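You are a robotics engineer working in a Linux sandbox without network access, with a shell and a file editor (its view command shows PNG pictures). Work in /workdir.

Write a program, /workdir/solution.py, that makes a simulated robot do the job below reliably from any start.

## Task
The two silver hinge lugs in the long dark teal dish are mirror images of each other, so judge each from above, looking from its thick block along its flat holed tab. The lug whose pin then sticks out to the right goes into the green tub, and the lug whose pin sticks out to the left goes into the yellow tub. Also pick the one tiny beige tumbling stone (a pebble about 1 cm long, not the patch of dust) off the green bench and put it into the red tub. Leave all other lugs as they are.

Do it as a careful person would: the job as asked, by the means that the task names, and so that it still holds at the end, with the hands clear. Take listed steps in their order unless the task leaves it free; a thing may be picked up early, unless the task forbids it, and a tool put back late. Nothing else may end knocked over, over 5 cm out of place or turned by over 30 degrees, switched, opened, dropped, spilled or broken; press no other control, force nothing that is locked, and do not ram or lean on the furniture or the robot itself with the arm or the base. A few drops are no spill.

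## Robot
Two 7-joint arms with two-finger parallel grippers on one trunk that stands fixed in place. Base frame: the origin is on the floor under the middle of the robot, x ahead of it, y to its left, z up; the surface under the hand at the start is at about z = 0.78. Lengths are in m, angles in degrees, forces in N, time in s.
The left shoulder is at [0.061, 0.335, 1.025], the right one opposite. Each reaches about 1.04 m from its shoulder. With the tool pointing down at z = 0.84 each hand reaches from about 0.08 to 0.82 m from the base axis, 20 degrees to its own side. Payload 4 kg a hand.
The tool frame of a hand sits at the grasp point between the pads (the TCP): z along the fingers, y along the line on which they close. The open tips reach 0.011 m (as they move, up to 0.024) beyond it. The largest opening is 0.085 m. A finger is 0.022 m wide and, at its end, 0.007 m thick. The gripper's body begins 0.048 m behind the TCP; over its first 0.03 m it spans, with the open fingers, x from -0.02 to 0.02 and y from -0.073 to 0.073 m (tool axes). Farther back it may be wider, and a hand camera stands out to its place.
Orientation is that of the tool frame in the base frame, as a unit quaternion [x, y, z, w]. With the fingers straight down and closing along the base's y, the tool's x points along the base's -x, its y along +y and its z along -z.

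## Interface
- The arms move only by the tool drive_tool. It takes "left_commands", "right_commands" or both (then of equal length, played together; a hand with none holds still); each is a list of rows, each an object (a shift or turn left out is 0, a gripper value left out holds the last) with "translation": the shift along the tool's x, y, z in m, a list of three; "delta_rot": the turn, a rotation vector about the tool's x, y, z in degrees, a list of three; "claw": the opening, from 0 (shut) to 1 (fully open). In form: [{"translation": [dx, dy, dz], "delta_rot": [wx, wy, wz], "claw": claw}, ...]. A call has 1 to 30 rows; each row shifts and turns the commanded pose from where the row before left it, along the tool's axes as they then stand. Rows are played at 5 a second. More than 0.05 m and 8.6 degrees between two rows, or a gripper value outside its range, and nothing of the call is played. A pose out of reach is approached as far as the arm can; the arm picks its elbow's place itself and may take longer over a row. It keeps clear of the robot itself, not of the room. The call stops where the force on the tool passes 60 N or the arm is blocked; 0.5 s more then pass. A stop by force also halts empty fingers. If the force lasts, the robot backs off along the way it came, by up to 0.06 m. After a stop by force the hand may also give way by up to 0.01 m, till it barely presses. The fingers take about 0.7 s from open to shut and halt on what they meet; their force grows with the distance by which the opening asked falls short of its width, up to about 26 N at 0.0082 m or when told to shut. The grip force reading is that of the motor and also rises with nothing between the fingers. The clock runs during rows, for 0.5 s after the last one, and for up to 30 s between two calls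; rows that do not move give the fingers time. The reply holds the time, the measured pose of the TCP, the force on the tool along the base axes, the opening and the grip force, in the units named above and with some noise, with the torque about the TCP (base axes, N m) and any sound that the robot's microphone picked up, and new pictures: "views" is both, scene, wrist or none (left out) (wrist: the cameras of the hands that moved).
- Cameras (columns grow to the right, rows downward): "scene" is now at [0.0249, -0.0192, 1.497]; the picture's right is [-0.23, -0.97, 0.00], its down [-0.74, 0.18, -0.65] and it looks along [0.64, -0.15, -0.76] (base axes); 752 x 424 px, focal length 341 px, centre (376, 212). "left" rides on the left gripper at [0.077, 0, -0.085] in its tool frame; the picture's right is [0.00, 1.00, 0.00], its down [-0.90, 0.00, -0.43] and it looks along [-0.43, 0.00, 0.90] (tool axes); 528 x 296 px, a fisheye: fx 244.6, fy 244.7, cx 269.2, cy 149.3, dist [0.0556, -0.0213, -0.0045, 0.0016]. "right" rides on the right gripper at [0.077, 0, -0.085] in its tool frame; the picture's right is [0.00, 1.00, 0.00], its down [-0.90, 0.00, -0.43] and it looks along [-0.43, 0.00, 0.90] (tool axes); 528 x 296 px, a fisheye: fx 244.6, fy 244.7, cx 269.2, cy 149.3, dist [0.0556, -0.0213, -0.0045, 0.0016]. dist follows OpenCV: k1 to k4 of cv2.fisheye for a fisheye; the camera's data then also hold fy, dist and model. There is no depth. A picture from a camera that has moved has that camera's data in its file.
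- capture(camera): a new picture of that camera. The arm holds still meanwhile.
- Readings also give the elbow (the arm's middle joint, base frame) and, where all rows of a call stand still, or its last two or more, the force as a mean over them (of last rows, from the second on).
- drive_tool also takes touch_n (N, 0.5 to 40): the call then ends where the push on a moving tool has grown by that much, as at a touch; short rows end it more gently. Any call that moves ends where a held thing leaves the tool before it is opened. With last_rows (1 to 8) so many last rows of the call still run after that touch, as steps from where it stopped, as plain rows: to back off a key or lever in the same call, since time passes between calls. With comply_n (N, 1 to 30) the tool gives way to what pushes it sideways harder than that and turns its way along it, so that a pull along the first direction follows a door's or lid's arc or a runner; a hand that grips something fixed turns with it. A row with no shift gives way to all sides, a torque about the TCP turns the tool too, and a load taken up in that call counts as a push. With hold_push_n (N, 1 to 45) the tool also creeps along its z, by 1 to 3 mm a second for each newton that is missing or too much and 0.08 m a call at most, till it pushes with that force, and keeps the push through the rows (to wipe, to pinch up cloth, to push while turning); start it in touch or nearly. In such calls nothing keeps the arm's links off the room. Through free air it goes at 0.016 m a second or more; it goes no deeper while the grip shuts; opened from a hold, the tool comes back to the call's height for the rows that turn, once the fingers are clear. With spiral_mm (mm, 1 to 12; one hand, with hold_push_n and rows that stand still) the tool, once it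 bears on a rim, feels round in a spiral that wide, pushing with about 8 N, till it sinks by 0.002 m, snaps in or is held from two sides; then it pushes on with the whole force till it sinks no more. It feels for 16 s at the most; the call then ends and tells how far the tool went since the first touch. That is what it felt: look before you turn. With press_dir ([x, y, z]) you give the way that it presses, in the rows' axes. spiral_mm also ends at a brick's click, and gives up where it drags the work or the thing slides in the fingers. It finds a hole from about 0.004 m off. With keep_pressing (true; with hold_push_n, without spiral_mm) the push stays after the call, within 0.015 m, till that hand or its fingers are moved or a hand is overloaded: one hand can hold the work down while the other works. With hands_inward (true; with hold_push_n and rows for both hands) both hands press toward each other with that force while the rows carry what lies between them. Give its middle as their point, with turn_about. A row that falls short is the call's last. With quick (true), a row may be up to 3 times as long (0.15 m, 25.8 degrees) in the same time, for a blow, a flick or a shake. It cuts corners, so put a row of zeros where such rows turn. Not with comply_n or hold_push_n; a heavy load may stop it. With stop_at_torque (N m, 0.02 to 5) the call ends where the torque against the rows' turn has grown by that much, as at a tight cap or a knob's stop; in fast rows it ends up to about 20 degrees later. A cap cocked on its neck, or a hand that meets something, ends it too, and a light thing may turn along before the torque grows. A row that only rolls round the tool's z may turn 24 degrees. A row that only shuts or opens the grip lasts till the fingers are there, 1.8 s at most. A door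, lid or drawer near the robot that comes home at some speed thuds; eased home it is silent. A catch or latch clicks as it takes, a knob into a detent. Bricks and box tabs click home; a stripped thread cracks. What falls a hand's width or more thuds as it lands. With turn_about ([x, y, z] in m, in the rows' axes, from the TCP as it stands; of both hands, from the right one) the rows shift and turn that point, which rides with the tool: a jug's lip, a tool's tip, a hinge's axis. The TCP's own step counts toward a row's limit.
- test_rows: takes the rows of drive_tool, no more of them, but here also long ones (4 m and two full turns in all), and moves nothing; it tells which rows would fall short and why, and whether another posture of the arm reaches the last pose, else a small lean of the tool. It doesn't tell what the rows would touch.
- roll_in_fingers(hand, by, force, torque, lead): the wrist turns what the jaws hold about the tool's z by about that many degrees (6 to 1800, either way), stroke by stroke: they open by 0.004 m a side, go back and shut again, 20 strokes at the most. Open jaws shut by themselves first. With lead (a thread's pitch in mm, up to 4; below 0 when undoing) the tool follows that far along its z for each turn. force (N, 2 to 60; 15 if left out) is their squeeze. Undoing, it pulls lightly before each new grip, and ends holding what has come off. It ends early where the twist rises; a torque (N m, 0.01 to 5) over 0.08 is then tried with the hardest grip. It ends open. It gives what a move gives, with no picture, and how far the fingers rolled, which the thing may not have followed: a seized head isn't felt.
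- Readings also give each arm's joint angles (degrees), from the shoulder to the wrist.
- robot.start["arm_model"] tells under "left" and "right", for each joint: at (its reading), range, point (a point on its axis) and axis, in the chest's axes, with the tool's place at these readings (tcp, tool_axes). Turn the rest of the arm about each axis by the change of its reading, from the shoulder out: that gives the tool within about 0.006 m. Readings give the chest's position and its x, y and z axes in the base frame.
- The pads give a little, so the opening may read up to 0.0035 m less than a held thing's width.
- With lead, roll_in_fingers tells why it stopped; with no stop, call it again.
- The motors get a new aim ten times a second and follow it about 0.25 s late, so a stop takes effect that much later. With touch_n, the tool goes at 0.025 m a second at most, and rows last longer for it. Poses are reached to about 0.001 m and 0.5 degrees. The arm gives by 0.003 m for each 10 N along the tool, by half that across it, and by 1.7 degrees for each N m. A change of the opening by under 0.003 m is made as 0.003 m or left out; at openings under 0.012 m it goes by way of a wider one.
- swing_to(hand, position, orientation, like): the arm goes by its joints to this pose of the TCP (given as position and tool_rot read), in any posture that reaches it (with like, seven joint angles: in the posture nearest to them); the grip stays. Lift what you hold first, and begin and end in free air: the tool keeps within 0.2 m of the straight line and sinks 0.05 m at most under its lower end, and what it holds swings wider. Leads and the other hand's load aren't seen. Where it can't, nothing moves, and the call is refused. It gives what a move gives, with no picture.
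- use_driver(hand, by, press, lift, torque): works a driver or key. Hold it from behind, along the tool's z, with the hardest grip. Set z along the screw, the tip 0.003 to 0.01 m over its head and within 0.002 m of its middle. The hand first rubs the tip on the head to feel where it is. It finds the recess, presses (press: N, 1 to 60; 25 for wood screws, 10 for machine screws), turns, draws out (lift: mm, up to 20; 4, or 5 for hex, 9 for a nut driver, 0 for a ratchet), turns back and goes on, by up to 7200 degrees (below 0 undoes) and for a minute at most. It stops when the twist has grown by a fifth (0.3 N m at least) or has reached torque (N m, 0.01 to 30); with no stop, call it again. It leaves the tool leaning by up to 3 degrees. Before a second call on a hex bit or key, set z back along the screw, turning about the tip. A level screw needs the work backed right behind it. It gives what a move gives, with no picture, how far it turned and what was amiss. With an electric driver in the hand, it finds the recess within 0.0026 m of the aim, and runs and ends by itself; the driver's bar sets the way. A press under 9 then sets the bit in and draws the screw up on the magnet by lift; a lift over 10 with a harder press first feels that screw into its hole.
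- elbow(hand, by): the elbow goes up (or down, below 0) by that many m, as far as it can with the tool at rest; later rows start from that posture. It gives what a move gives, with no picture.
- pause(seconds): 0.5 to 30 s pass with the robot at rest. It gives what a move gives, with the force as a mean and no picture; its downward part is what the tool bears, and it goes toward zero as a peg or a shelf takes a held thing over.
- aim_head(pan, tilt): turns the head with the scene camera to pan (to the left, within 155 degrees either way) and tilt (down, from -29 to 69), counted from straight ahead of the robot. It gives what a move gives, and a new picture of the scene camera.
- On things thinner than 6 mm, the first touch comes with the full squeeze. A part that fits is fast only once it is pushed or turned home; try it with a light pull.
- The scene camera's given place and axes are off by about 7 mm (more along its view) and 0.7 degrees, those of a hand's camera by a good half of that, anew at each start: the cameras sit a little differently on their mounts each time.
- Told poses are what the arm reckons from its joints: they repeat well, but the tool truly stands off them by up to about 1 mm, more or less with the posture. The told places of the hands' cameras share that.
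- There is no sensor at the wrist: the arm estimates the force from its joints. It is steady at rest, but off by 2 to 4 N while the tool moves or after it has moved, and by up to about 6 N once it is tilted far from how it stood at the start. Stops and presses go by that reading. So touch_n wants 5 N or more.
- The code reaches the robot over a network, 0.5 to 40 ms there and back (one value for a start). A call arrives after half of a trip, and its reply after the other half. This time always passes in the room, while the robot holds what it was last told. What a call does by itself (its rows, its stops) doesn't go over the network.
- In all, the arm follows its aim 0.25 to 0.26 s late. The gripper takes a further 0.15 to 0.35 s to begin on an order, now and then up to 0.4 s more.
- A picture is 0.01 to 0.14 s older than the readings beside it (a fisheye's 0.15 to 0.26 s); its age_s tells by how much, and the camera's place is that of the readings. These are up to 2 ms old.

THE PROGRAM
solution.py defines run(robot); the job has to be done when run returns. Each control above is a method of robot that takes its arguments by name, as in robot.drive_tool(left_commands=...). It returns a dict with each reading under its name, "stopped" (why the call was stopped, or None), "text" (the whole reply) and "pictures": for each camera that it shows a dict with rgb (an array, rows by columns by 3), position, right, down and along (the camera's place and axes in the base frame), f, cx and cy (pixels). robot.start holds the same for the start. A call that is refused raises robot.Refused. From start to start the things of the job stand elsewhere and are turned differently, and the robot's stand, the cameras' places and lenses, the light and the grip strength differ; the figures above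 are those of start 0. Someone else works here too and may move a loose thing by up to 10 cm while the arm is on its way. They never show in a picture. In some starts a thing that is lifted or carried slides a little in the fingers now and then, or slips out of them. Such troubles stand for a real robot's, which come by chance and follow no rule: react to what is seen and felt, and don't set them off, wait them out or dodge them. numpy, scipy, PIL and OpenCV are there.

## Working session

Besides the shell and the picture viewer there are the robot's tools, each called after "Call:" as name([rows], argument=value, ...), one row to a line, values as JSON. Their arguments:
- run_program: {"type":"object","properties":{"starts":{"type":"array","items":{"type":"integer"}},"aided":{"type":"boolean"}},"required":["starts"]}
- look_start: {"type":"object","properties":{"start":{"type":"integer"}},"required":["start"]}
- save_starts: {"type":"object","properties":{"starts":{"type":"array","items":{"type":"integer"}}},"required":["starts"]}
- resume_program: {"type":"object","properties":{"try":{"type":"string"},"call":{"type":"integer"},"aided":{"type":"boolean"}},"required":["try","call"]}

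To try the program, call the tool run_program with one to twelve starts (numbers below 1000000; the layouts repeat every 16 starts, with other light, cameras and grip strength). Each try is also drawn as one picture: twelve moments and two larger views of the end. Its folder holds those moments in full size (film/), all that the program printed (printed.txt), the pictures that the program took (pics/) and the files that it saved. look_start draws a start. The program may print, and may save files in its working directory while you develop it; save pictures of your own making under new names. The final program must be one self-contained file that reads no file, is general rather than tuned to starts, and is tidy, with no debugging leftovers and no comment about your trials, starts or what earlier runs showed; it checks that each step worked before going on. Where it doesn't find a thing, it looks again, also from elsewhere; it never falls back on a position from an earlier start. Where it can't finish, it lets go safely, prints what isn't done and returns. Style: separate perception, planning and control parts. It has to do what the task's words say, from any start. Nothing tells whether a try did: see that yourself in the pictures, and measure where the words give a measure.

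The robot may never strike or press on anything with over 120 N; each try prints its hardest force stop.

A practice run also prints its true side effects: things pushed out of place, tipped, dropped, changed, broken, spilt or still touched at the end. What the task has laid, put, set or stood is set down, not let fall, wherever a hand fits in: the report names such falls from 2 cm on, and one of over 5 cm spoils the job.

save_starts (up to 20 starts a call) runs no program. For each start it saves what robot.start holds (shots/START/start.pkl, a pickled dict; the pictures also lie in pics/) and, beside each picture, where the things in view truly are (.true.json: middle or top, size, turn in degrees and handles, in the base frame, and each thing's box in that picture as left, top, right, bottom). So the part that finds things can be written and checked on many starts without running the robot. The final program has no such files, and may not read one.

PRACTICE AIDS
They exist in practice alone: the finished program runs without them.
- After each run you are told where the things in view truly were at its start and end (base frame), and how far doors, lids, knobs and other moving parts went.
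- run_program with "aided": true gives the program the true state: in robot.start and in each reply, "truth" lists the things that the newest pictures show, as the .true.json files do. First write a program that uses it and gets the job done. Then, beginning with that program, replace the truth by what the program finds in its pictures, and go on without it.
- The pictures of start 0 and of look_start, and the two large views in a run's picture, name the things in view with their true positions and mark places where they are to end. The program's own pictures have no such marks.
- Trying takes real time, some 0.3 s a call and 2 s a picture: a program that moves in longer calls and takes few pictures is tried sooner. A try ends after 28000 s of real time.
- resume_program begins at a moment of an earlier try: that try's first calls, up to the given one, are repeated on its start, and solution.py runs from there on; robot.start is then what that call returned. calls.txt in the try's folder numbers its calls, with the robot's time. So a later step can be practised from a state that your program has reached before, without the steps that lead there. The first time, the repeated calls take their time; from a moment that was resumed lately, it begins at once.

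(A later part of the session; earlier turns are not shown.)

```bash
cd /workdir && cat src/c_parts.py
```

```text
def metal_map(plan):
    """How much each cell of a plan stands out from its ground as bright or grey metal, from 0 to 1."""
    rgb = plan.draw(plan.view.rgb)
    rgb[~plan.visible] = np.median(rgb[plan.visible], axis=0) if plan.visible.any() else 0
    smooth = cv2.GaussianBlur(rgb, (0, 0), 0.0005 / plan.cell)
    white = smooth.min(axis=2)
    saturation = np.ptp(smooth, axis=2) / (smooth.max(axis=2) + 0.01)
    ground = disc(0.010 / plan.cell)
    bright = ramp(cv2.morphologyEx(white, cv2.MORPH_TOPHAT, ground), 0.06, 0.30) * ramp(saturation, 0.45, 0.3)
    grey = ramp(cv2.morphologyEx(saturation, cv2.MORPH_BLACKHAT, ground), 0.10, 0.35) * ramp(saturation, 0.25, 0.12)
    return np.maximum(bright, grey) * (1 - plan.draw(plan.view.coloured("dish"))) * plan.visible


def blobs(plan, mask):
    """For each patch of the mask: its cells, middle, the yaw of its long side, length and width."""
    _, labels, stats, _ = cv2.connectedComponentsWithStats(mask.astype(np.uint8))
    for index in 1 + np.flatnonzero(stats[1:, cv2.CC_STAT_AREA] * plan.cell ** 2 > 8e-6):
        cells = labels == index
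        xy = plan.xy[cells]
        long_side = np.linalg.eigh(np.cov(xy.T))[1][:, 1]
        yaw = np.degrees(np.arctan2(long_side[1], long_side[0]))
        local = turned(xy, -yaw)
        length, width = np.ptp(local, axis=0) + plan.cell
        yield cells, turned(local.min(axis=0) + local.max(axis=0), yaw) / 2, yaw, length, width


def lug_template(pin):
    """Points of an upright lug's top faces (weight above 0) and of the ground just beside them."""
    side = 1 if pin == "left" else -1
    half, gap = BLOCK_HALF, BLOCK_HALF + 0.002
    inner = (-0.004, 0.0, 0.004)
    stretch = np.linspace(gap + 0.002, PIN_END - 0.001, 4)
    tab = np.linspace(0.010, TAB_END - half, 4)
    round_end = [(TAB_END - half, 0) + radius * unit(angle)
                 for radius in (0.004, gap) for angle in range(-60, 61, 30)]
    points = [(along, across, BLOCK_HEIGHT, 1) for along in inner for across in inner if along or across]
    points += [(along, across, TAB_HEIGHT, 1) for along in tab for across in (-0.004, 0.004)]
    points += [(*xy, TAB_HEIGHT, 1) for xy in round_end[:5]]
    points += [(0, side * across, PIN_HEIGHT, 2) for across in stretch]
    points += [(*xy, TAB_HEIGHT, -1) for xy in round_end[5:]]
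    points += [(HOLE_AT, 0, TAB_HEIGHT, -3)]
    points += [(-gap, across, BLOCK_HEIGHT / 2, -1) for across in inner]
    points += [(along, across, TAB_HEIGHT, -1) for along in tab for across in (-gap, gap)]
    points += [(along, side * across, PIN_HEIGHT, -1) for along in (-0.004, 0.004) for across in stretch]
    points += [(0, -side * across, PIN_HEIGHT, -2) for across in stretch]
    points = np.array(points)
    return points[:, :2], points[:, 2], points[:, 3]


def fit_upright_lug(view, xy, z, pin):
    """The best (score, block's place, yaw) of an upright lug with that pin near xy."""
    outline, heights, weights = lug_template(pin)
    white = cv2.GaussianBlur(view.rgb.min(axis=2), (0, 0), 0.5)
    share = np.abs(weights) / np.abs(weights).sum()
    wanted = np.sign(weights) - share @ np.sign(weights)

    def best_of(middles, yaws):
        places = np.array([middles[:, None] + turned(outline - (0.008, 0), yaw) for yaw in yaws])
        seen = bilinear(white, view.project(at_height(places, z + heights)))
        seen -= (seen @ share)[..., None]
        match = (seen * wanted) @ share / np.sqrt((seen ** 2 @ share + 1e-4) * (wanted ** 2 @ share))
        turn, place = np.unravel_index(np.argmax(match), match.shape)
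        return float(match[turn, place]), middles[place], yaws[turn]

    steps = np.array(list(product(range(-5, 6), repeat=2)))
    _, middle, yaw = best_of(xy + 0.0012 * steps, np.arange(0, 360, 8.0))
    score, middle, yaw = best_of(middle + 0.0003 * steps, yaw + np.arange(-8, 8.1, 1.0))
    return score, middle - 0.008 * unit(yaw), wrapped(yaw)


def floor_under(xy, vessels):
    return next((vessel.floor_z for vessel in vessels if vessel.holds(xy)), BENCH_Z)


def find_lugs(view, centre, radius, vessels):
    """The single lugs within a radius; an upright one gets the side of its pin."""
    plan = Plan(view, centre, radius + 0.03, BENCH_Z + 0.008, 0.0007)
    mask = cv2.morphologyEx((metal_map(plan) > 0.5).astype(np.uint8), cv2.MORPH_CLOSE, disc(0.002 / plan.cell))
    saturation = plan.draw(view.hsv[..., 1])
    plain = plan.draw(np.max([view.coloured(name) for name in ("bench", *VESSEL_SHAPES)], axis=0)) > 0.5
    least_area = 80e-6 if radius < CLOSE_RADIUS else 45e-6      # a survey may show only part of a lug
    lugs = []
    for cells, xy, yaw, length, width in blobs(plan, mask):
        if not (least_area < cells.sum() * plan.cell ** 2 < 700e-6 and length < 0.042 and width > 0.006
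                and np.linalg.norm(xy - centre) < radius and np.percentile(saturation[cells], 30) < 0.16):
            continue
        around = (np.abs(np.linalg.norm(plan.xy - xy, axis=-1) - 0.032) < 0.013) & plan.visible
        alone = plain[around].sum() > 0.55 * around.sum() and mask[around].sum() * plan.cell ** 2 < 700e-6
        z = floor_under(xy, vessels)
        if z == BENCH_Z and not alone:                          # in a heap, or beyond the bench's edge
            continue
        xy = view.slid(at_height(xy, plan.z), z + 0.005)
        fits = {pin: fit_upright_lug(view, xy, z, pin) for pin in ("left", "right")}
        pin, other = sorted(fits, key=lambda side: -fits[side][0])
        score, block, tab_yaw = fits[pin]
        if score > 0.72 and score > fits[other][0] + 0.08:
            lugs.append(Part("lug", block, z, tab_yaw, BLOCK_HALF + TAB_END, BLOCK_HALF + PIN_END, score, pin))
        elif score > 0.56 or z > BENCH_Z:                       # however it lies, it fits better than dust does
            lugs.append(Part("lug", xy, z, yaw, length, width, score))
    return lugs


def find_dull_patches(view, tub):
    """Lugs that lie so as to mirror their tub: they still show as dull patches on its floor."""
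    plan = Plan(view, tub.xy, 0.1, tub.floor_z + 0.005, 0.001)
    chroma = cv2.GaussianBlur(np.ptp(plan.draw(view.rgb), axis=2), (0, 0), 0.0015 / plan.cell)
    dullness = 1 - chroma / (cv2.morphologyEx(chroma, cv2.MORPH_CLOSE, disc(0.018 / plan.cell)) + 0.01)
    at_rim = view.slid(at_height(plan.xy, plan.z), tub.rim_z)
    floor = (tub.outside(plan.xy, 0.0) < 0.002) & (tub.outside(at_rim) < -0.014)
    floor &= ndimage.binary_erosion(plan.visible, iterations=4)
    return [Part("lug", xy, tub.floor_z, yaw, length, width)
            for cells, xy, yaw, length, width in blobs(plan, floor & (dullness > 0.25))
            if cells.sum() * plan.cell ** 2 > 100e-6 and length < 0.045 and width > 0.010]


def find_stones(view, centre, radius, vessels):
    """Lone beige lumps of a pebble's size within a radius, the likeliest first."""
    plan = Plan(view, centre, radius + 0.03, BENCH_Z + 0.004, 0.0007 if radius < CLOSE_RADIUS else 0.001)
    red, green, blue = np.moveaxis(cv2.GaussianBlur(plan.draw(view.rgb), (0, 0), 0.0007 / plan.cell), -1, 0)
    beige = np.minimum(red, green) - blue
    lift = beige - cv2.morphologyEx(beige, cv2.MORPH_OPEN, disc(0.008 / plan.cell))
    mask = (beige > 0.03) & (lift > 0.03) & (green > 0.62 * red) & (blue > 0.4 * green) & plan.visible
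    plain = plan.draw(np.maximum(view.coloured("bench"), view.coloured("red tub"))) > 0.5
    stones = []
    for cells, xy, yaw, length, width in blobs(plan, mask):
        if not (0.004 < length < 0.016 and 0.003 < width and np.linalg.norm(xy - centre) < radius):
            continue
        distance = np.linalg.norm(plan.xy - xy, axis=-1)
        around = (distance > 0.009) & (distance < 0.03) & plan.visible
        ring = around & (distance < 0.016)
        if (ring & plain).sum() < 20:
            continue
        own, ground = np.percentile(green[cells], 75), np.percentile(green[ring & plain], 75)
        _, patches = cv2.connectedComponents((cells | (green > (own + ground) / 2)).astype(np.uint8))
        spread = distance[patches == patches[cells][0]].max()
        tint = np.percentile(beige[cells] / green[cells], 75)
        score = float(ramp(tint, 0.04, 0.13) * ramp(tint, 0.33, 0.26)       # beige, neither grey nor yellow
                      * ramp(own / ground, 1.1, 1.4) * ramp(length, 0.004, 0.007)
                      * ramp(spread, 0.012, 0.008)                          # no glint on something larger
                      * ramp(plain[ring].mean(), 0.3, 0.6)
                      * ramp(mask[around].sum() / cells.sum(), 0.9, 0.4))   # no speck among specks of dust
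        if score > (0.55 if radius < CLOSE_RADIUS else 0.3):
            z = floor_under(xy, vessels)
            stones.append(Part("stone", view.slid(at_height(xy, plan.z), z + 0.004), z, yaw, length, width, score))
    return sorted(stones, key=lambda stone: -stone.score)


def find_clutter(view, centre, radius, vessels):
    """Points on whatever pale or metal things lie loose on the bench or in a vessel."""
    plan = Plan(view, centre, radius, BENCH_Z + 0.008, 0.001)
    metal = cv2.morphologyEx((metal_map(plan) > 0.5).astype(np.uint8), cv2.MORPH_OPEN, disc(1))
    xy = plan.xy[::2, ::2][metal[::2, ::2] > 0]
    for vessel in vessels:
        at_rim = view.slid(at_height(xy, plan.z), vessel.rim_z)
        on_floor = (vessel.outside(xy, 0.0) < 0) & (vessel.outside(at_rim) < -0.012)
        xy = xy[on_floor | (silhouette_distance(view, vessel, at_rim) > 0.005 + vessel.doubt / 2)]
    return xy


class Bench:
    """What is known of the bench: where the vessels stand and where other parts lie."""

    def __init__(self, views):
        self.by_name = {}
        self.others = np.empty((0, 2))
        for name in VESSEL_SHAPES:
            seen = list(filter(None, (find_vessel(view, name, (0.65, 0.0), (0.3, 0.7)) for view in views)))
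            if seen:
                self.by_name[name] = min(seen, key=lambda vessel: vessel.doubt)

    @property
    def vessels(self):
        return list(self.by_name.values())

    def note_vessel(self, view, name, centre, half_size):
        """Look for a vessel and keep the sighting if it is better than the last or shows a move."""
        seen, known = find_vessel(view, name, centre, half_size), self.by_name.get(name)
        if seen is None:
            return None
        moved = known and seen.fit > 0.6 and np.linalg.norm(seen.xy - known.xy) > seen.doubt + known.doubt
        if not known or moved or seen.doubt < known.doubt + 0.003:
            self.by_name[name] = seen
        return seen

    def note_vessels(self, view, centre):
        """Bring the vessels around a place up to date; returns those seen, by name."""
        seen = {}
        for name in VESSEL_SHAPES:
            known = self.by_name.get(name)
            if known is None or np.linalg.norm(known.xy - centre) < 0.26:
                seen[name] = self.note_vessel(view, name, known.xy if known else centre, 0.14)
        return seen

    def note_others(self, view, centre):
        """Remember the parts that lie on the open bench, so as not to take them for a fallen lug."""
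        xy = find_clutter(view, centre, 0.25, self.vessels)
        for vessel in self.vessels:
            xy = xy[vessel.outside(xy) > 0]
        self.others = np.concatenate([self.others, xy])

    def is_other(self, part):
        return part.z == BENCH_Z and np.sum(np.linalg.norm(self.others - part.xy, axis=1) < 0.010) > 5
```

```bash
cd /workdir && cat src/d_plan.py src/e_control.py
```

```text
# ======================================================================================
# Planning
# ======================================================================================

SHOULDERS = {"left": np.array([0.061, 0.335, 1.025]), "right": np.array([0.061, -0.335, 1.025])}
WRIST_BEHIND_TCP, WRIST_REACH = 0.31, 0.70
CAMERA_MOUNT = np.array([0.077, 0.0, -0.085])
CAMERA_SOLID = [(-0.055, 0.098, -0.035, 0.035, -0.084), (-0.055, 0.098, -0.035, 0.035, -0.090)]
FINGERS_DOWN = Rotation.from_quat([0, 1, 0, 0])
CARRY_Z = BENCH_Z + 0.105       # a TCP this high takes the tips and their load over all rims and heaps
SURVEY_Z = BENCH_Z + 0.21
PARKING = {"left": np.array([0.42, 0.42, 1.05]), "right": np.array([0.42, -0.42, 1.05])}
LEAST_CLEARANCE = 0.002
RELEASE_GAP = 0.011
SHIFT = 0.032                   # how far a vessel is drawn aside


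def lean_rotation(lean):
    return Rotation.from_rotvec(np.radians([lean[1], -lean[0], 0]))


@dataclass(frozen=True, eq=False)
class Pose:
    """A place of the TCP with the fingers down, turned by a yaw and then leant along a level vector."""
    point: np.ndarray
    yaw: float
    lean: np.ndarray = field(default_factory=lambda: np.zeros(2))

    @classmethod
    def from_reading(cls, point, rotation, near_yaw):
        pointing = rotation.apply([0, 0, 1])
        slope = max(np.linalg.norm(pointing[:2]), 1e-9)
        lean = pointing[:2] / slope * np.degrees(np.arctan2(slope, -pointing[2]))
        yaw = np.degrees((lean_rotation(lean).inv() * rotation * FINGERS_DOWN.inv()).as_rotvec()[2])
        return cls(np.asarray(point, float), near_yaw + wrapped(yaw - near_yaw), lean)

    @cached_property
    def rotation(self):
        return lean_rotation(self.lean) * Rotation.from_euler("z", self.yaw, degrees=True) * FINGERS_DOWN

    def place(self, tool_points):
        return self.point + self.rotation.apply(tool_points)

    def raised(self, by):
        return replace(self, point=self.point + (0, 0, by))

    def clear(self):
        """The same pose, lifted to the carrying height if it is lower."""
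        return self.raised(max(0.0, CARRY_Z - self.point[2]))

    def toward(self, other, share):
        return Pose(self.point + share * (other.point - self.point), self.yaw + share * (other.yaw - self.yaw),
                    self.lean + share * (other.lean - self.lean))

    def gap(self, other):
        """The distance to another pose, and a bound on the turn to it."""
        return (np.linalg.norm(other.point - self.point),
                abs(other.yaw - self.yaw) + np.linalg.norm(other.lean - self.lean))


@dataclass(frozen=True)
class Reach:
    """Where a hand can get to, and how far its last joint lets it turn from its present yaw."""
    hand: str
    yaw: float
    least_yaw: float
    most_yaw: float

    def allows(self, pose):
        wrist = pose.clear().place([0, 0, -WRIST_BEHIND_TCP])
        return np.linalg.norm(wrist - SHOULDERS[self.hand]) < WRIST_REACH

    def yaws(self, yaw, period):
        """The yaws in range that differ from this one by whole periods."""
        return np.arange(self.least_yaw + (yaw - self.least_yaw) % period, self.most_yaw, period)

    def turn_cost(self, yaw):
        """Best are small turns that leave the camera on the robot's side and the joint off its ends."""
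        spare = min(yaw - self.least_yaw, self.most_yaw - yaw)
        return (abs(yaw - self.yaw) + abs(wrapped(yaw))) / 250 + 0.5 * float(ramp(spare, 45, 10))

    def leant(self, xy, pose_for):
        """The pose with the least outward lean that is in reach, or None."""
        outward = xy - SHOULDERS[self.hand][:2]
        poses = (pose_for(lean * outward / np.linalg.norm(outward)) for lean in range(0, 40, 3))
        return next(filter(self.allows, poses), None)


@lru_cache(maxsize=None)
def gripper_points(opening):
    solids = gripper_solids(opening) + [CAMERA_SOLID]
    return np.concatenate([surface_points(solid, 0.005) for solid in solids])


class Obstacles:
    """The room left for the gripper around a place, between vessel walls and loose parts."""
    CELL, HALF_SIZE, TOP = 0.002, 0.16, 0.09

    def __init__(self, centre, vessels, clutter):
        self.corner = at_height(centre - self.HALF_SIZE, BENCH_Z)
        count = round(2 * self.HALF_SIZE / self.CELL) + 1
        xy = self.corner[:2] + self.CELL * np.moveaxis(np.indices((count, count)), 0, -1)
        cells = np.round((clutter - self.corner[:2]) / self.CELL).astype(int)
        heaped = np.zeros((count, count), np.uint8)
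        heaped[tuple(cells[np.all((cells >= 0) & (cells < count), axis=1)].T)] = 1
        heaped = cv2.morphologyEx(heaped, cv2.MORPH_CLOSE, disc(4))
        heights = heaped * np.minimum(0.02 + 0.6 * ndimage.distance_transform_edt(heaped, self.CELL), 0.055)
        heights = np.max([heights] + [vessel.wall_height(xy) for vessel in vessels], axis=0)
        free = np.arange(0, self.TOP, self.CELL) >= heights[..., None]
        self.gaps = ndimage.distance_transform_edt(free, self.CELL) if not free.all() else free * self.TOP

    def clearance(self, pose, opening):
        cells = np.round((pose.place(gripper_points(round(opening, 3))) - self.corner) / self.CELL).astype(int)
        return self.gaps[tuple(np.clip(cells, 0, np.subtract(self.gaps.shape, 1)).T)].min()


@dataclass(frozen=True)
class Hold:
    """A way to take a part: where and along which line the pads close, and what they should meet."""
    centre: np.ndarray
    closing_yaw: float
    opening: float
    touch_z: float              # the level on which the open finger tips come to rest
    widths: tuple               # the least and the most opening of a good grip
    cost: float


@dataclass(frozen=True)
class Grasp:
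    """A pose in which the open hand touches down around a part."""
    pose: Pose
    opening: float
    widths: tuple
    cost: float


def holds_for(part):
    """Across its short side, or else at a slant; an upright lug is best held by the faces of its block."""
    turns = sorted(range(-75, 91, 15), key=abs)
    if part.kind == "stone":
        centre = at_height(part.xy, part.z + 0.003)
        return [Hold(centre, part.yaw + 90 + turn, opening, part.z, (0.003, 0.013), abs(turn) / 90 + cost)
                for opening, cost in ((0.022, 0.0), (0.016, 0.7)) for turn in turns]
    holds = []
    if part.pin:
        holds.append(Hold(at_height(part.xy, part.z + 0.006), part.yaw, 0.022, part.z + TAB_HEIGHT,
                          (0.007, 0.014), 0.0))
    for (spare, cost), turn in product(((0.012, 2.0), (0.006, 5.0)), turns):
        closing = unit(part.yaw + 90 + turn)
        extent = (part.outline - part.xy) @ closing
        centre = part.xy + closing * (extent.min() + extent.max()) / 2
        span = min(np.ptp(extent), part.length + 0.002)
        holds.append(Hold(at_height(centre, part.z + 0.006), part.yaw + 90 + turn, span + spare, part.z,
                          (0.002, span + 0.004), cost + abs(turn) / 30))
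    return holds


def resting_pose(centre, touch_z, opening, yaw, lean, slide=0.0):
    """The pose with a pad's lowest corner at touch_z and the centre between the pads.

    Also returns how deep behind the finger tips the centre then lies.
    """
    pose = Pose(np.zeros(3), yaw, lean)
    tip, outer = tip_reach(opening), opening / 2 + PAD_THICKNESS
    corners = [(x, y, tip) for x in (-PAD_HALF_WIDTH, PAD_HALF_WIDTH) for y in (-outer, outer)]
    tcp_z = touch_z - pose.place(corners)[:, 2].min()
    sideways, pointing = pose.place([(slide, 0, 0), (0, 0, 1)])
    along = (centre[2] - tcp_z - sideways[2]) / pointing[2]
    return replace(pose, point=centre - sideways - along * pointing), tip - along


def cheapest_first(options):
    """The options of some (cost, option) pairs, in order of cost."""
    return [option for _, option in sorted(options, key=lambda pair: pair[0])]


def crowding_cost(clearance):
    return 8 * float(ramp(clearance, 0.013, LEAST_CLEARANCE)) ** 2


def plan_grasps(reach, part, obstacles):
    """The ways to take a part that keep the gripper clear of other things, the best first."""
    leans = [(0, 0)] + [(in_plane, across) for in_plane in range(-28, 29, 7) for across in (-16, -8, 0, 8, 16)
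                        if in_plane or across]
    slides = (0.0, -0.004, 0.004, -0.0075, 0.0075)
    grasps = []
    for hold in holds_for(part):
        for yaw, lean, slide in product(reach.yaws(hold.closing_yaw + 90, 180), leans, slides):
            cost = hold.cost + reach.turn_cost(yaw) + abs(lean[0]) / 14 + abs(lean[1]) / 6 + abs(slide) / 0.008
            if len(grasps) > 20 and cost > min(grasp.cost for grasp in grasps) + 2:
                continue
            pose, depth = resting_pose(hold.centre, hold.touch_z, hold.opening, yaw,
                                       turned(np.array(lean, float), yaw), slide)
            if depth < 0.0 or not reach.allows(pose):
                continue
            clearance = obstacles.clearance(pose, hold.opening)
            if clearance > LEAST_CLEARANCE:
                cost += crowding_cost(clearance) + 2 * float(ramp(depth, 0.003, 0.0))
                grasps.append(Grasp(pose, hold.opening, hold.widths, cost))
    return sorted(grasps, key=lambda grasp: grasp.cost)


def plan_set_downs(reach, xy, floor_z, held_width, obstacles):
    """The poses that set a held part down near a place, with room to open; the best first."""
    opening = held_width + RELEASE_GAP
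    set_downs = []
    for offset, yaw in product(product((0.0, -0.015, 0.015), repeat=2), reach.yaws(reach.yaw, 15)):
        centre = at_height(xy + offset, floor_z + 0.004)
        pose = reach.leant(xy, lambda lean: resting_pose(centre, floor_z, opening, yaw, lean)[0])
        clearance = obstacles.clearance(pose, opening) if pose else 0.0
        if clearance > 2 * LEAST_CLEARANCE:
            cost = (crowding_cost(clearance - 0.008) + reach.turn_cost(yaw) + np.linalg.norm(offset) / 0.03
                    + np.linalg.norm(pose.lean) / 20)
            set_downs.append((cost, pose))
    return cheapest_first(set_downs)


def plan_shifts(reach, xy, vessels, others):
    """Strokes (vessel, from, to) inside a vessel that draw it away from a part by its wall; the best first."""
    def pose_at(place, z):
        return reach.leant(place, lambda lean: resting_pose(at_height(place, z), z, 0.0, reach.yaw, lean)[0])

    shifts, steps = [], np.arange(0, 0.13, 0.001)
    for vessel, turn in product(vessels, (0, 90, 180, 270)):
        direction = unit(vessel.yaw + turn)
        moved = replace(vessel, xy=vessel.xy + SHIFT * direction)
        gain = min(moved.outside(xy), 0.04) - vessel.outside(xy)
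        if vessel.holds(xy) or gain < 0.012 or np.sum(moved.outside(others, 0.0) < 0) > 20:
            continue
        height = 0.35 * vessel.shape.floor[1]                   # low enough to slide it, not to tip it
        to_wall = steps[np.argmax(vessel.wall_height(vessel.xy + steps[:, None] * direction) > height)]
        stroke = [pose_at(place, BENCH_Z + height)
                  for place in (vessel.xy, moved.xy + (to_wall - PAD_HALF_WIDTH) * direction)]
        if all(stroke):
            shifts.append((vessel.outside(xy) - gain, (moved, *stroke)))
    return cheapest_first(shifts)


def hiding_cost(camera, xy, vessels):
    """How much vessel walls hide a place on the bench from a camera."""
    cost = 0.0
    for vessel in vessels:
        at_rim = xy + (camera[:2] - xy) * vessel.shape.height / (camera[2] - BENCH_Z)
        cost += 3 * float(ramp(vessel.outside(at_rim) * (-1 if vessel.holds(xy) else 1), 0.018, 0.0))
    return cost


def plan_looks(reach, xy, z, wanted_yaw, vessels):
    """Poses at a height from which the hand's camera sees a place past these vessels, the best first."""
    offsets = np.array([(0.025, 0.0), (0.06, 0.0), (0.025, 0.09), (0.025, -0.09)])
    looks = []
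    for yaw, offset in product(reach.yaws(wanted_yaw, 15), offsets):
        def aimed(lean):
            pose = Pose(at_height(xy + turned(offset, yaw), BENCH_Z), yaw, lean)
            pointing = pose.rotation.apply([0, 0, 1])
            return replace(pose, point=pose.point + pointing * (z - BENCH_Z) / pointing[2])

        pose = reach.leant(xy, aimed)
        if pose:
            cost = abs(wrapped(yaw - wanted_yaw)) / 100 + reach.turn_cost(yaw) + 10 * np.linalg.norm(offset)
            looks.append((cost + hiding_cost(pose.place(CAMERA_MOUNT), xy, vessels), pose))
    return cheapest_first(looks)


def hand_for(xy):
    return "left" if xy[1] > 0 else "right"


def vantages_around(xy, turn=0.0):
    """Surveys (hand, place, yaw) over a place and then from four sides, which show what lies under a rim."""
    sides = [(xy + 0.13 * unit(turn + side), wrapped(turn + side + 90, 180)) for side in (90, -90, 0, 180)]
    return [(hand_for(xy), place, yaw) for place, yaw in [(xy, 0.0)] + sides]


def vantages_over_bench(first):
    """Surveys (hand, place, yaw) that together cover the bench in reach, the nearest to a place first."""
    places = [np.array(xy) for xy in product((0.58, 0.74), np.arange(-0.54, 0.55, 0.18))]
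    places.sort(key=lambda xy: (hand_for(xy) != hand_for(first), np.linalg.norm(xy - first)))
    return [(hand_for(xy), xy, 0.0) for xy in places]
# ======================================================================================
# Control
# ======================================================================================

ROWS_PER_SECOND, ROWS_PER_CALL, TURN_PER_ROW = 5, 30, 7.0
TRAVEL_SPEED, CARRY_SPEED, LOWERING_SPEED, FEELING_SPEED = 0.2, 0.1, 0.025, 0.005
IDLE_OPENING = 0.022
EMPTY_WIDTH = 0.0015
STILL_ROW = {"translation": [0.0, 0.0, 0.0]}


class Setback(Exception):
    """A step did not work; it may be tried again after a new look."""


class Dropped(Setback):
    """The held part has left the fingers."""


def rows_between(start, goal, count):
    """Equal rows that take the tool from one pose to another."""
    poses = [start.toward(goal, share) for share in np.linspace(0, 1, count + 1)]
    return [{"translation": before.rotation.inv().apply(after.point - before.point).tolist(),
             "delta_rot": np.degrees((before.rotation.inv() * after.rotation).as_rotvec()).tolist()}
            for before, after in zip(poses, poses[1:])]


class Arm:
    """One arm with its gripper and camera."""

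    def __init__(self, robot, hand):
        self.robot, self.hand = robot, hand
        self.holding = False
        self.pose = Pose(np.zeros(3), 0.0)
        self.read(robot.start)
        model = robot.start["arm_model"][hand]
        self.wrist_range = np.array(model["range"][-1])
        self.wrist_sense = -np.sign(np.dot(model["axis"][-1], model["tool_axes"][2]))

    def read(self, reply):
        rotation = Rotation.from_quat(reply[f"{self.hand}_tool_rot"])
        self.pose = Pose.from_reading(reply[f"{self.hand}_position"], rotation, self.pose.yaw)
        self.opening = reply[f"{self.hand}_gripper_width"]
        self.wrist_angle = reply[f"{self.hand}_joint angles"][-1]

    @property
    def reach(self):
        least, most = sorted(self.pose.yaw + self.wrist_sense * (self.wrist_range - self.wrist_angle))
        return Reach(self.hand, self.pose.yaw, least - 10, most + 10)

    def shot(self, reply=None):
        picture = (reply or self.robot.capture(camera=self.hand))["pictures"][self.hand]
        return Shot(picture, self.pose.point, self.pose.rotation.as_matrix(), self.opening)

    def drive(self, rows, **options):
        """Play rows; returns why they were stopped, if they were."""
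        try:
            reply = self.robot.drive_tool(**{f"{self.hand}_commands": rows}, **options)
        except self.robot.Refused as refusal:
            raise Setback(f"the {self.hand} arm refused a move: {refusal}") from refusal
        self.read(reply)
        if self.holding and (self.opening < EMPTY_WIDTH or "left the tool" in (reply["stopped"] or "")):
            self.holding = False
            raise Dropped("it slipped out of the fingers")
        return reply["stopped"]

    def can_follow(self, route):
        rows = []
        for start, goal in zip([self.pose] + route, route):
            rows += rows_between(start, goal, 1 + int(start.gap(goal)[1] / 40))
        return "fall short" not in self.robot.test_rows(**{f"{self.hand}_commands": rows})["text"]

    def move(self, goal, speed, touch=None):
        """Go straight to a pose. With a touch force, end at a touch instead and return True."""
        for _ in range(8):
            distance, turn = self.pose.gap(goal)
            count = int(np.ceil(max(distance / speed * ROWS_PER_SECOND, turn / TURN_PER_ROW, 1)))
            rows = rows_between(self.pose, goal, count)[:ROWS_PER_CALL - 2]
            stopped = self.drive(rows, touch_n=touch) if touch else self.drive(rows + [STILL_ROW] * 2)
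            if stopped and touch:
                return True
            if stopped:
                raise Setback(f"the {self.hand} arm was stopped: {stopped}")
            distance, turn = self.pose.gap(goal)
            if distance < 0.0015 and turn < 1.5:
                return False
            if count == 1:
                break
        if distance > 0.005 or turn > 4:
            raise Setback(f"the {self.hand} arm did not get to its goal")
        return False

    def rise(self):
        if self.pose.point[2] < CARRY_Z - 0.005:
            self.move(self.pose.clear(), CARRY_SPEED)

    def travel(self, goal):
        """Go to a pose in free air, over whatever stands on the bench."""
        self.rise()
        self.move(goal, CARRY_SPEED if self.holding else TRAVEL_SPEED)

    def choose(self, options, route_of, what):
        """The first of some options whose route the arm can follow."""
        for option in islice(options, 40):
            if self.can_follow(route_of(option)):
                return option
        raise Setback(f"the {self.hand} hand has no clear way {what}")

    def feel_down(self, expected, margin):
        """Sink till something is met near the expected pose; returns how far above it that was."""
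        self.move(expected.raised(margin), LOWERING_SPEED, touch=9)
        height = np.inf
        for _ in range(4):
            if not self.move(expected.raised(-0.007), FEELING_SPEED, touch=5):
                raise Setback("the hand felt no floor where it should be")
            before, height = height, self.pose.point[2] - expected.point[2]
            if height < 0.0015 or abs(height - before) < 0.001:
                break
            self.move(self.pose.raised(0.004), LOWERING_SPEED)
        return height

    def set_opening(self, opening):
        self.holding = False
        if abs(opening - self.opening) > 0.002:
            self.drive([{"claw": min(opening / FULL_OPENING, 1.0)}])

    def pick(self, grasp):
        self.set_opening(grasp.opening)
        self.travel(grasp.pose.clear())
        if self.feel_down(grasp.pose, 0.006) > 0.004:
            raise Setback("a finger met something on the way down")
        self.move(self.pose.raised(0.001 + tip_reach(0.01) - tip_reach(grasp.opening)), LOWERING_SPEED)
        self.set_opening(0.0)
        least, most = grasp.widths
        if not least < self.opening < most:
            width = self.opening
            self.set_opening(grasp.opening)
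            raise Setback(f"the fingers shut to {width * 1000:.0f} mm, which is no good grip")
        self.holding = True
        self.rise()

    def put(self, pose):
        self.travel(pose.clear())
        if self.feel_down(pose, 0.012) > 0.02:
            raise Setback("the hand met something well above the floor")
        self.release()

    def release(self):
        self.move(self.pose.raised(0.0005), LOWERING_SPEED)
        self.set_opening(self.opening + RELEASE_GAP)
        self.rise()

    def put_below(self):
        """Set the held part down on whatever lies under the hand."""
        self.move(self.pose.raised(BENCH_Z - self.pose.point[2]), LOWERING_SPEED, touch=6)
        self.release()

    def stroke(self, start, end):
        """Go down to a pose with shut fingers and push gently across to another."""
        self.set_opening(0.0)
        self.travel(start.clear())
        if not self.move(start, LOWERING_SPEED, touch=9):
            self.move(end, LOWERING_SPEED, touch=9)
        self.rise()
```

```bash
cd /workdir && cat src/f_job.py
```

```text
# ======================================================================================
# The job
# ======================================================================================

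ATTEMPTS = 8


@dataclass(eq=False)
class Errand:
    """One part and the tub it belongs in."""
    label: str
    tub: str
    pin: str = None             # the side of a lug's pin; None for the stone
    xy: np.ndarray = None       # where the part was last seen, set down or lost
    tried: list = field(default_factory=list)       # the poses in which the fingers have been at it
    done: bool = False

    @property
    def handled(self):
        """Once handled, a part may lie anywhere and any way up."""
        return bool(self.tried)

    def repeats(self, grasp):
        """How often this very grasp has been tried."""
        return sum(distance < 0.003 and turn < 5 for distance, turn in map(grasp.pose.gap, self.tried))

    def distance(self, part):
        return np.inf if self.xy is None else np.linalg.norm(part.xy - self.xy)


class Job:
    def __init__(self, robot):
        self.arms = {hand: Arm(robot, hand) for hand in SHOULDERS}
        self.arm = self.arms["right"]
        shots = {hand: arm.shot(robot.start) for hand, arm in self.arms.items()}
        self.cameras = {hand: HandCamera(shot) for hand, shot in shots.items()}
        scene = robot.start["pictures"]["scene"]
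        self.bench = Bench([View(scene, white_balance(scene))]
                           + [self.cameras[hand].view(shot) for hand, shot in shots.items()])
        self.lugs = [Errand("the lug with its pin to the right", "green tub", "right"),
                     Errand("the lug with its pin to the left", "yellow tub", "left")]
        self.errands = self.lugs + [Errand("the stone", "red tub")]
        self.shifted = set()    # the names of the vessels that have been drawn aside, which is done only once

    # ---- moving and looking

    def park(self, arm):
        if np.linalg.norm(arm.pose.point - PARKING[arm.hand]) > 0.05:
            arm.rise()
            reach = arm.reach
            poses = [Pose(PARKING[arm.hand], yaw) for yaw in sorted(reach.yaws(0, 15), key=reach.turn_cost)]
            arm.travel(arm.choose(poses, lambda pose: [pose], "to its resting place"))

    def use(self, hand):
        """Work with this hand from now on, with the other out of its way."""
        self.arm = self.arms[hand]
        for arm in self.arms.values():
            if arm is not self.arm:
                self.park(arm)

    def view(self, xy):
        """A view from where the hand is, and the vessels that it shows around a place."""
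        arm, camera = self.arm, self.cameras[self.arm.hand]
        if not (camera.calibrated or arm.holding):
            arm.set_opening(FULL_OPENING)
            camera.calibrate(arm.shot())
        if not arm.holding:
            arm.set_opening(IDLE_OPENING)
        view = camera.view(arm.shot())
        return view, self.bench.note_vessels(view, xy)

    def look(self, xy, z, yaw=0.0, past=()):
        arm = self.arm
        arm.rise()
        poses = plan_looks(arm.reach, xy, z, yaw, past)
        arm.travel(arm.choose(poses, lambda pose: [pose], "to look there"))
        return self.view(xy)

    def survey(self, vantages):
        """The place, the view and the vessels seen, for each vantage that a hand can get to."""
        for hand, xy, yaw in vantages:
            if not self.arm.holding:
                self.use(hand)
            try:
                yield (xy, *self.look(xy, SURVEY_Z, yaw))
            except Dropped:
                raise
            except Setback:
                continue

    # ---- finding

    def locate_vessel(self, name):
        """Find a vessel from above; returns the view that shows it, and its middle."""
        known = self.bench.by_name.get(name)
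        first = known.xy if known else np.array([0.6, 0.0])
        for xy, view, seen in self.survey((vantages_around(first) if known else []) + vantages_over_bench(first)):
            vessel = seen.get(name) or self.bench.note_vessel(view, name, xy, 0.25)
            if vessel and np.linalg.norm(vessel.xy - xy) > 0.04:
                _, view, seen = next(self.survey(vantages_around(vessel.xy)), (xy, view, seen))
                vessel = seen.get(name)
            if vessel and vessel.fit > 0.65:
                return view, vessel.xy
        raise Setback(f"the {name} was not found")

    def twin_among(self, twin, lugs):
        """Which of these lugs is that of the other errand, if any."""
        if twin.done:
            alike = [lug for lug in lugs if self.bench.by_name[twin.tub].holds(lug.xy)]
        else:
            alike = [lug for lug in lugs if twin.distance(lug) < 0.012
                     or (lug.pin == twin.pin and self.bench.by_name["dish"].holds(lug.xy))]
        return min(alike, key=twin.distance, default=None)

    def sightings(self, errand, view, xy, radius):
        """What in a view may be the errand's part, the likeliest first."""
        if errand.pin is None:
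            stones = find_stones(view, xy, radius, self.bench.vessels)
            return [stone for stone in stones if errand.handled or stone.z == BENCH_Z]
        lugs = find_lugs(view, xy, radius, self.bench.vessels)
        twin = next(other for other in self.lugs if other is not errand)
        twin_lug, dish = self.twin_among(twin, lugs), self.bench.by_name["dish"]
        if not errand.handled:
            if twin_lug and not twin.handled:
                twin.xy = twin_lug.xy
            judged = [lug for lug in lugs if lug.pin == errand.pin and dish.outside(lug.xy) < 0.07]
            if judged or not twin.done:
                return sorted(judged, key=lambda lug: dish.outside(lug.xy))
            lugs = [lug for lug in lugs if dish.holds(lug.xy)]
        lugs = [lug for lug in lugs if lug is not twin_lug and not self.bench.is_other(lug)]
        lugs.sort(key=lambda lug: (lug.pin != errand.pin, errand.distance(lug)))
        return [lug if lug.pin == errand.pin and lug.score > 0.85 else replace(lug, xy=lug.middle, pin=None)
                for lug in lugs]

    def search(self, errand, attempt):
        """Sightings of the errand's part in views around its last place, from other sides at each attempt."""
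        first = errand.xy if errand.xy is not None else self.bench.by_name["dish" if errand.pin else errand.tub].xy
        vantages = vantages_around(first, 35 * attempt) + ([] if errand.pin else vantages_over_bench(first))
        for xy, view, _ in self.survey(vantages):
            centre, radius = (first, 0.2) if errand.pin else (xy, 0.38)
            yield from self.sightings(errand, view, centre, radius)

    def obstacles(self, view, part):
        clutter = find_clutter(view, part.xy, 0.12, self.bench.vessels)
        clutter = clutter[np.linalg.norm(clutter - part.middle, axis=1) > part.length / 2 + 0.007]
        return Obstacles(part.xy, self.bench.vessels, clutter)

    def close_in(self, errand, sighting):
        """Look at a sighting from close by till it stays put; returns the part and a grasp, each if any."""
        part, grasp, yaw = None, None, self.arm.pose.yaw
        for looks_left in reversed(range(5)):
            aim = part or sighting
            view, _ = self.look(aim.xy, CARRY_Z, yaw, self.bench.vessels)
            seen = self.sightings(errand, view, aim.xy, 0.1)
            if not seen:
                return part, grasp
            part, errand.xy = seen[0], seen[0].xy
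            grasps = sorted(plan_grasps(self.arm.reach, part, self.obstacles(view, part)), key=errand.repeats)
            if not grasps:
                return part, None
            grasp = self.arm.choose(grasps, lambda grasp: [grasp.pose.clear(), grasp.pose], "to the part")
            yaw = grasp.pose.yaw
            facing = abs(yaw - self.arm.pose.yaw) < 50 or looks_left < 3
            if facing and np.linalg.norm(part.middle - aim.middle) < 0.004:
                return part, grasp
        raise Setback("it did not stay in one place")

    def lies_in_tub(self, errand):
        """Whether the part is seen in its tub, from close by or else from higher up."""
        for z, turn in ((CARRY_Z, 0), (SURVEY_Z, 0), (CARRY_Z, 60), (CARRY_Z, -60)):
            view, _ = self.look(self.bench.by_name[errand.tub].xy, z, self.arm.pose.yaw + turn)
            tub = self.bench.by_name[errand.tub]
            if any(tub.holds(part.xy) for part in self.sightings(errand, view, tub.xy, 0.08)):
                return True
        return False

    # ---- handling

    def prepare(self, errand):
        """See where the part is to come from and go to, and what else lies there."""
        for name in (errand.tub, "dish") if errand.pin else (errand.tub,):
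            self.bench.note_others(*self.locate_vessel(name))

    def uncover(self, part):
        """Make room for the fingers by drawing a vessel a little away from the part; returns that vessel."""
        vessels = [vessel for vessel in self.bench.vessels if vessel.name not in self.shifted]
        shifts = plan_shifts(self.arm.reach, part.xy, vessels, self.bench.others)
        moved, start, end = self.arm.choose(shifts, lambda shift: [shift[1].clear(), *shift[1:]], "to the part")
        self.shifted.add(moved.name)
        self.arm.stroke(start, end)
        self.bench.by_name[moved.name] = replace(moved, doubt=SHIFT)
        return moved

    def take(self, errand, attempt):
        """Pick the part up, unless it has already slipped into its own tub."""
        for sighting in self.search(errand, attempt):
            self.use(hand_for((sighting.xy + self.bench.by_name[errand.tub].xy) / 2))
            part, grasp = self.close_in(errand, sighting)
            if part is None:
                continue
            if self.bench.by_name[errand.tub].holds(part.xy):
                return
            if grasp is None:
                moved = self.uncover(part)
                raise Setback(f"it lay too close to the {moved.name}, which was drawn aside")
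            errand.tried.append(grasp.pose)
            self.arm.pick(grasp)
            return
        raise Setback("it was not found")

    def set_down_at(self, xy):
        arm, vessels = self.arm, self.bench.vessels
        obstacles = Obstacles(xy, vessels, self.bench.others)
        set_downs = plan_set_downs(arm.reach, xy, floor_under(xy, vessels), arm.opening, obstacles)
        return arm.choose(set_downs, lambda pose: [pose.clear(), pose], "down")

    def bring(self, errand):
        """Carry the held part over its tub, see that the tub is still there, and set the part down."""
        for _ in range(5):
            xy = self.bench.by_name[errand.tub].xy
            self.arm.travel(self.set_down_at(xy).clear())
            seen = self.view(xy)[1].get(errand.tub)
            if seen is None or seen.fit < 0.6:
                self.locate_vessel(errand.tub)
            elif np.linalg.norm(seen.xy - xy) < 0.012:
                set_down = self.set_down_at(self.bench.by_name[errand.tub].xy)
                self.arm.put(set_down)
                errand.xy = set_down.point[:2]
                return
        raise Setback(f"the {errand.tub} did not stay in one place")

    def deliver(self, errand):
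        for attempt in range(ATTEMPTS):
            try:
                if not errand.handled:
                    self.prepare(errand)
                if not self.arm.holding:
                    self.take(errand, attempt)
                if self.arm.holding:
                    self.bring(errand)
                errand.done = self.lies_in_tub(errand)
                if errand.done:
                    return
                raise Setback(f"it is not seen in the {errand.tub}")
            except Setback as setback:
                print(f"{errand.label}: {setback}")
                if isinstance(setback, Dropped):
                    errand.xy = self.arm.pose.point[:2]

    def let_go(self, errand):
        """Set a part that is still held down where it was taken, or else right under the hand."""
        with suppress(Setback):
            if self.arm.holding:
                self.arm.put(self.set_down_at(errand.xy))
        with suppress(Setback):
            if self.arm.holding:
                self.arm.put_below()

    def run(self):
        for errand in self.errands:
            if not self.arm.holding:
                self.deliver(errand)
                self.let_go(errand)
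        for arm in self.arms.values():
            try:
                self.park(arm)
            except Setback as setback:
                print(setback)
        for errand in self.errands:
            print(f"{'Done' if errand.done else 'NOT DONE'}: {errand.label} into the {errand.tub}")


def run(robot):
    Job(robot).run()
```

```bash
cd /workdir && for f in harness.py x_drop.py /tmp/mkres.py ed.py devlib.py sv.py; do echo "=== $f"; cat $f; done; ls runs; ls runs | wc -l
```

```text
=== harness.py


# ---------------- dev harness ----------------
import pickle as _pk, builtins as _b, traceback as _tb, time as _tm
_out = open('out.txt', 'w')
_log = []
def _w(*a): _b.print(*a, file=_out, flush=True)
def print(*a): _w('PRINT', *a); _b.print(*a)
class _Spy:
    def __init__(s, r): s._r = r; s.start = r.start; s.Refused = r.Refused
    def __getattr__(s, n):
        f = getattr(s._r, n)
        def g(**k):
            r = f(**k)
            h = 'left' if 'left_commands' in k else 'right'
            if n == 'drive_tool':
                _w('  drive', h[0], len(k[h + '_commands']), k.get('touch_n'), 't', r['time_s'], r[h + '_position'], 'w', r[h + '_gripper_width'], 'F', r[h + '_wrist_force'], 'j7', r[h + '_joint angles'][6], (r['stopped'] or '')[:75], r.get('sound') or '')
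            elif n == 'test_rows':
                if 'every row' not in r['text']: _w('  test', r['text'][:150])
            elif n == 'capture': s.last = r
            return r
        return g
def _wrap(owner, name, show):
    f = getattr(owner, name) if owner else globals()[name]
    def g(*a, **k):
        r = f(*a, **k); show(r, *a); return r
    if owner: setattr(owner, name, g)
    else: globals()[name] = g
def _P(p): return '%s (%.4f %.4f %.3f) yaw %.0f %.0fx%.0f s%.2f %s' % (p.kind, *p.xy, p.z, p.yaw, p.length * 1e3, p.width * 1e3, p.score, p.pin)
def _showview(r, job, xy):
    v, seen = r; T = job.arm.robot.last.get('truth')
    _log.append(dict(hand=job.arm.hand, picture=v.picture, tcp=v.shot.tcp, rotation=v.shot.rotation, opening=v.shot.opening, shift=v.shift, gains=job.cameras[job.arm.hand].gains, xy=xy, truth=T, vessels=[(x.name, x.xy, x.yaw, x.fit, x.doubt) for x in job.bench.vessels]))
    _w('VIEW', len(_log) - 1, np.round(xy, 3), 'yaw %.0f lean %.0f' % (job.arm.pose.yaw, np.linalg.norm(job.arm.pose.lean)), ' | '.join('%s (%.3f %.3f) %.0f f%.2f d%.0f' % (n[:3], *s.xy, s.yaw, s.fit, s.doubt * 1e3) for n, s in seen.items() if s))
_wrap(Job, 'view', _showview)
for _n in ('find_lugs', 'find_stones'): _wrap(None, _n, lambda r, *a: _w('   found', ' | '.join(map(_P, r))))
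_wrap(None, 'plan_grasps', lambda r, *a: _w('   plan_grasps', len(r), *(['best', r[0].pose.point.round(4), 'yaw %.0f' % r[0].pose.yaw, r[0].pose.lean.round(0), 'open %.3f cost %.2f clear %.3f' % (r[0].opening, r[0].cost, a[-1].clearance(r[0].pose, r[0].opening))] if r else [])))
_wrap(None, 'plan_set_downs', lambda r, *a: _w('   plan_set_downs', len(r), *(['best', r[0].point.round(4), 'yaw %.0f' % r[0].yaw, r[0].lean.round(0)] if r else [])))
_wrap(None, 'plan_shifts', lambda r, *a: _w('   plan_shifts', [(m.name, m.xy.round(3), s.point.round(3), e.point.round(3)) for m, s, e in r]))
_wrap(Arm, 'feel_down', lambda r, *a: _w('   felt %.4f' % r))
_wrap(None, 'calibrate_mount', lambda r, *a: _w('   calib', (r[0] * 1e3).round(1), round(r[1], 2)))
#EXTRA
_run = run
def run(robot):
    try: _run(_Spy(robot))
    except BaseException: _w(_tb.format_exc()); raise
    finally: _pk.dump(_log, open('log.pkl', 'wb'))
=== x_drop.py
import random as _rnd
_st = {'k': None, 'n': 0, 'seen': set()}
_take = Job.take
def _take2(self, errand, a):
    _st['k'] = None
    if errand.label not in _st['seen']: _st['seen'].add(errand.label); _st['k'] = _rnd.SystemRandom().randint(1, 10)
    return _take(self, errand, a)
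Job.take = _take2
_drive = Arm.drive
def _drive2(self, rows, **o):
    moving = [r for r in rows if 'delta_rot' in r]
    if self.holding and _st['k'] is not None and not o and len(moving) > 2:
        if _st['k'] < len(moving):
            k = _st['k']; _st['k'] = None
            rows = [dict(r) for r in moving[:k + 3]]; rows[k]['claw'] = 0.3
            self.holding = False; _drive(self, rows); _w('FORCED DROP', k); self.holding = True
            return _drive(self, [{'claw': 0.0}])
        _st['k'] -= len(moving)
    return _drive(self, rows, **o)
Arm.drive = _drive2
=== /tmp/mkres.py
import sys,pickle,numpy as np
# usage: run view_index hand errand_index x y  -> dev solution that resumes mid-job
d,i,k,x,y=sys.argv[1:6]
L=pickle.load(open(f'runs/{d}/log.pkl','rb'));v=L[int(i)]
cams={}
for w in L: cams[w['hand']]=(w['gains'].tolist(),w['shift'].tolist())
ves=[(n,xy.tolist(),float(a),float(f),float(db)) for n,xy,a,f,db in v['vessels']]
S=pickle.load(open('shots/0/start.pkl','rb'))
am={h:{kk:np.array(vv).tolist() for kk,vv in m.items()} for h,m in S['arm_model'].items()}
open('x_res.py','w').write(f'''
def _init(self, robot):
    robot.start = dict(robot.start); robot.start.setdefault('arm_model', {am!r})
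    self.arms = {{hand: Arm(robot, hand) for hand in SHOULDERS}}
    self.arm = self.arms[{v['hand']!r}]
    self.cameras = {{}}
    for h, (g, s) in {cams!r}.items():
        c = self.cameras[h] = HandCamera.__new__(HandCamera); c.gains, c.shift, c.misfit = np.array(g, np.float32), np.array(s), 0.3
    self.bench = Bench([]); self.bench.by_name = {{n: Vessel(n, np.array(xy), a, f, d) for n, xy, a, f, d in {ves!r}}}
    self.lugs = [Errand("right lug", "green tub", "right"), Errand("left lug", "yellow tub", "left")]
    al = self.lugs + [Errand("the stone", "red tub")]
    for e in al[:{k}]: e.done = True; e.xy = self.bench.by_name[e.tub].xy
    e = al[{k}]; e.xy = np.array([{x}, {y}]); e.tried.append(Pose(np.zeros(3), 0.0))
    self.errands = al[{k}:{k}+1] if {k} else al[:2]
    self.shifted = set()
Job.__init__ = _init
''')
=== ed.py
def sub(f,a,b):
    s=open(f).read(); assert s.count(a)==1,(f,a,s.count(a)); open(f,'w').write(s.replace(a,b))
def between(f,a,b,new):
    s=open(f).read(); i=s.index(a); j=s.index(b,i) if b else len(s); open(f,'w').write(s[:i]+new+s[j:])
=== devlib.py
import pickle,json,glob,sys
exec(''.join(open(f).read() for f in sorted(glob.glob('/workdir/src/[a-z]_*.py'))))
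from mont import montage
N={'dish':'dark teal weighing dish','green tub':'good tub','yellow tub':'mirror tub','red tub':'scrap tub'}
AX=np.array([[0,1,0],[-0.9031,0,-0.4294],[-0.4294,0,0.9031]]);MT=np.array([0.077,0,-0.0845])
def picshot(p,w):
    R=camera_axes(p).T@AX
    return Shot(p,np.array(p['position'])-R@MT,R,w)
def u8(x): return (np.clip(x,0,1)*255).astype(np.uint8)
W={'dish_closed':0,'dish_open':0.085,'lug':0.04,'lug_low':0.04,'lifted':0.028,'tub':0.028,'released':0.04,'survey_closed':0,'survey_open':0.085,'s1':0,'s2':0,'stone':0.022,'gripped':0.028,'down':0.028}
def old_views(run):
    L=pickle.load(open(run+'/log.pkl','rb'));out=[]
    for h in ['right','left']:
        g=white_balance(L[0]['pictures'][h])
        S=[(r,picshot(r['pictures'][h],W[r['tag']])) for r in L[1:] if h in r['pictures']]
        m,c=calibrate_mount([s for r,s in S if r['tag'].endswith('open')][0]);m,c0=(m0:=m,calibrate_mount(mkshot(L[0],h)))[1];print(h,np.round((m0-MT)*1000,1),round(c,2),np.round((m-MT)*1000,1),round(c0,2))
        out+=[(r['tag'],View(s.picture,g,s,m),r['truth']) for r,s in S]
    return out
def mkshot(r,h): return Shot(r['pictures'][h],np.array(r[h+'_position']),Rotation.from_quat(r[h+'_tool_rot']).as_matrix(),r[h+'_gripper_width'])
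=== sv.py
import sys,pickle
sys.path.insert(0,'/workdir')
from devlib import *
def getview(d,i):
    v=pickle.load(open(d+'/log.pkl','rb'))[i]
    V=View(v['picture'],v['gains'],Shot(v['picture'],v['tcp'],v['rotation'],v['opening']),v['shift'])
    return V,[Vessel(*x) for x in v['vessels']],v
if __name__=='__main__':
    ims=[];lab=[]
    for a in sys.argv[1:]:
        d,i=a.split(':')
        for k in i.split(','):
            V,_,_=getview('runs/'+d,int(k));ims.append(u8(V.rgb**0.8));lab.append(f'{d}:{k}')
    montage(ims,3 if len(ims)>4 else 2,'/tmp/o.png',labels=lab)
002_start0
003_start0
004_start0
005_start1
005_start11
005_start2
005_start3
005_start4
005_start6
006_start5
007_start5
008_start0
009_start17
009_start18
009_start19
009_start20
009_start21
009_start22
009_start24
009_start25
009_start27
009_start29
009_start30
009_start31
010_start32
010_start35
010_start36
010_start39
010_start41
010_start42
010_start44
010_start46
015_start32
015_start35
015_start36
015_start39
015_start41
015_start42
015_start46
015_start47
016_start48
016_start51
016_start52
016_start55
016_start57
016_start58
016_start62
016_start63
017_start48
018_start48
019_start48
020_start65
020_start67
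020_start69
020_start70
020_start73
020_start76
020_start77
020_start79
021_start200
021_start201
021_start202
021_start203
021_start204
021_start205
021_start206
021_start207
021_start208
021_start209
021_start210
021_start211
022_start57
023_start57
73
```

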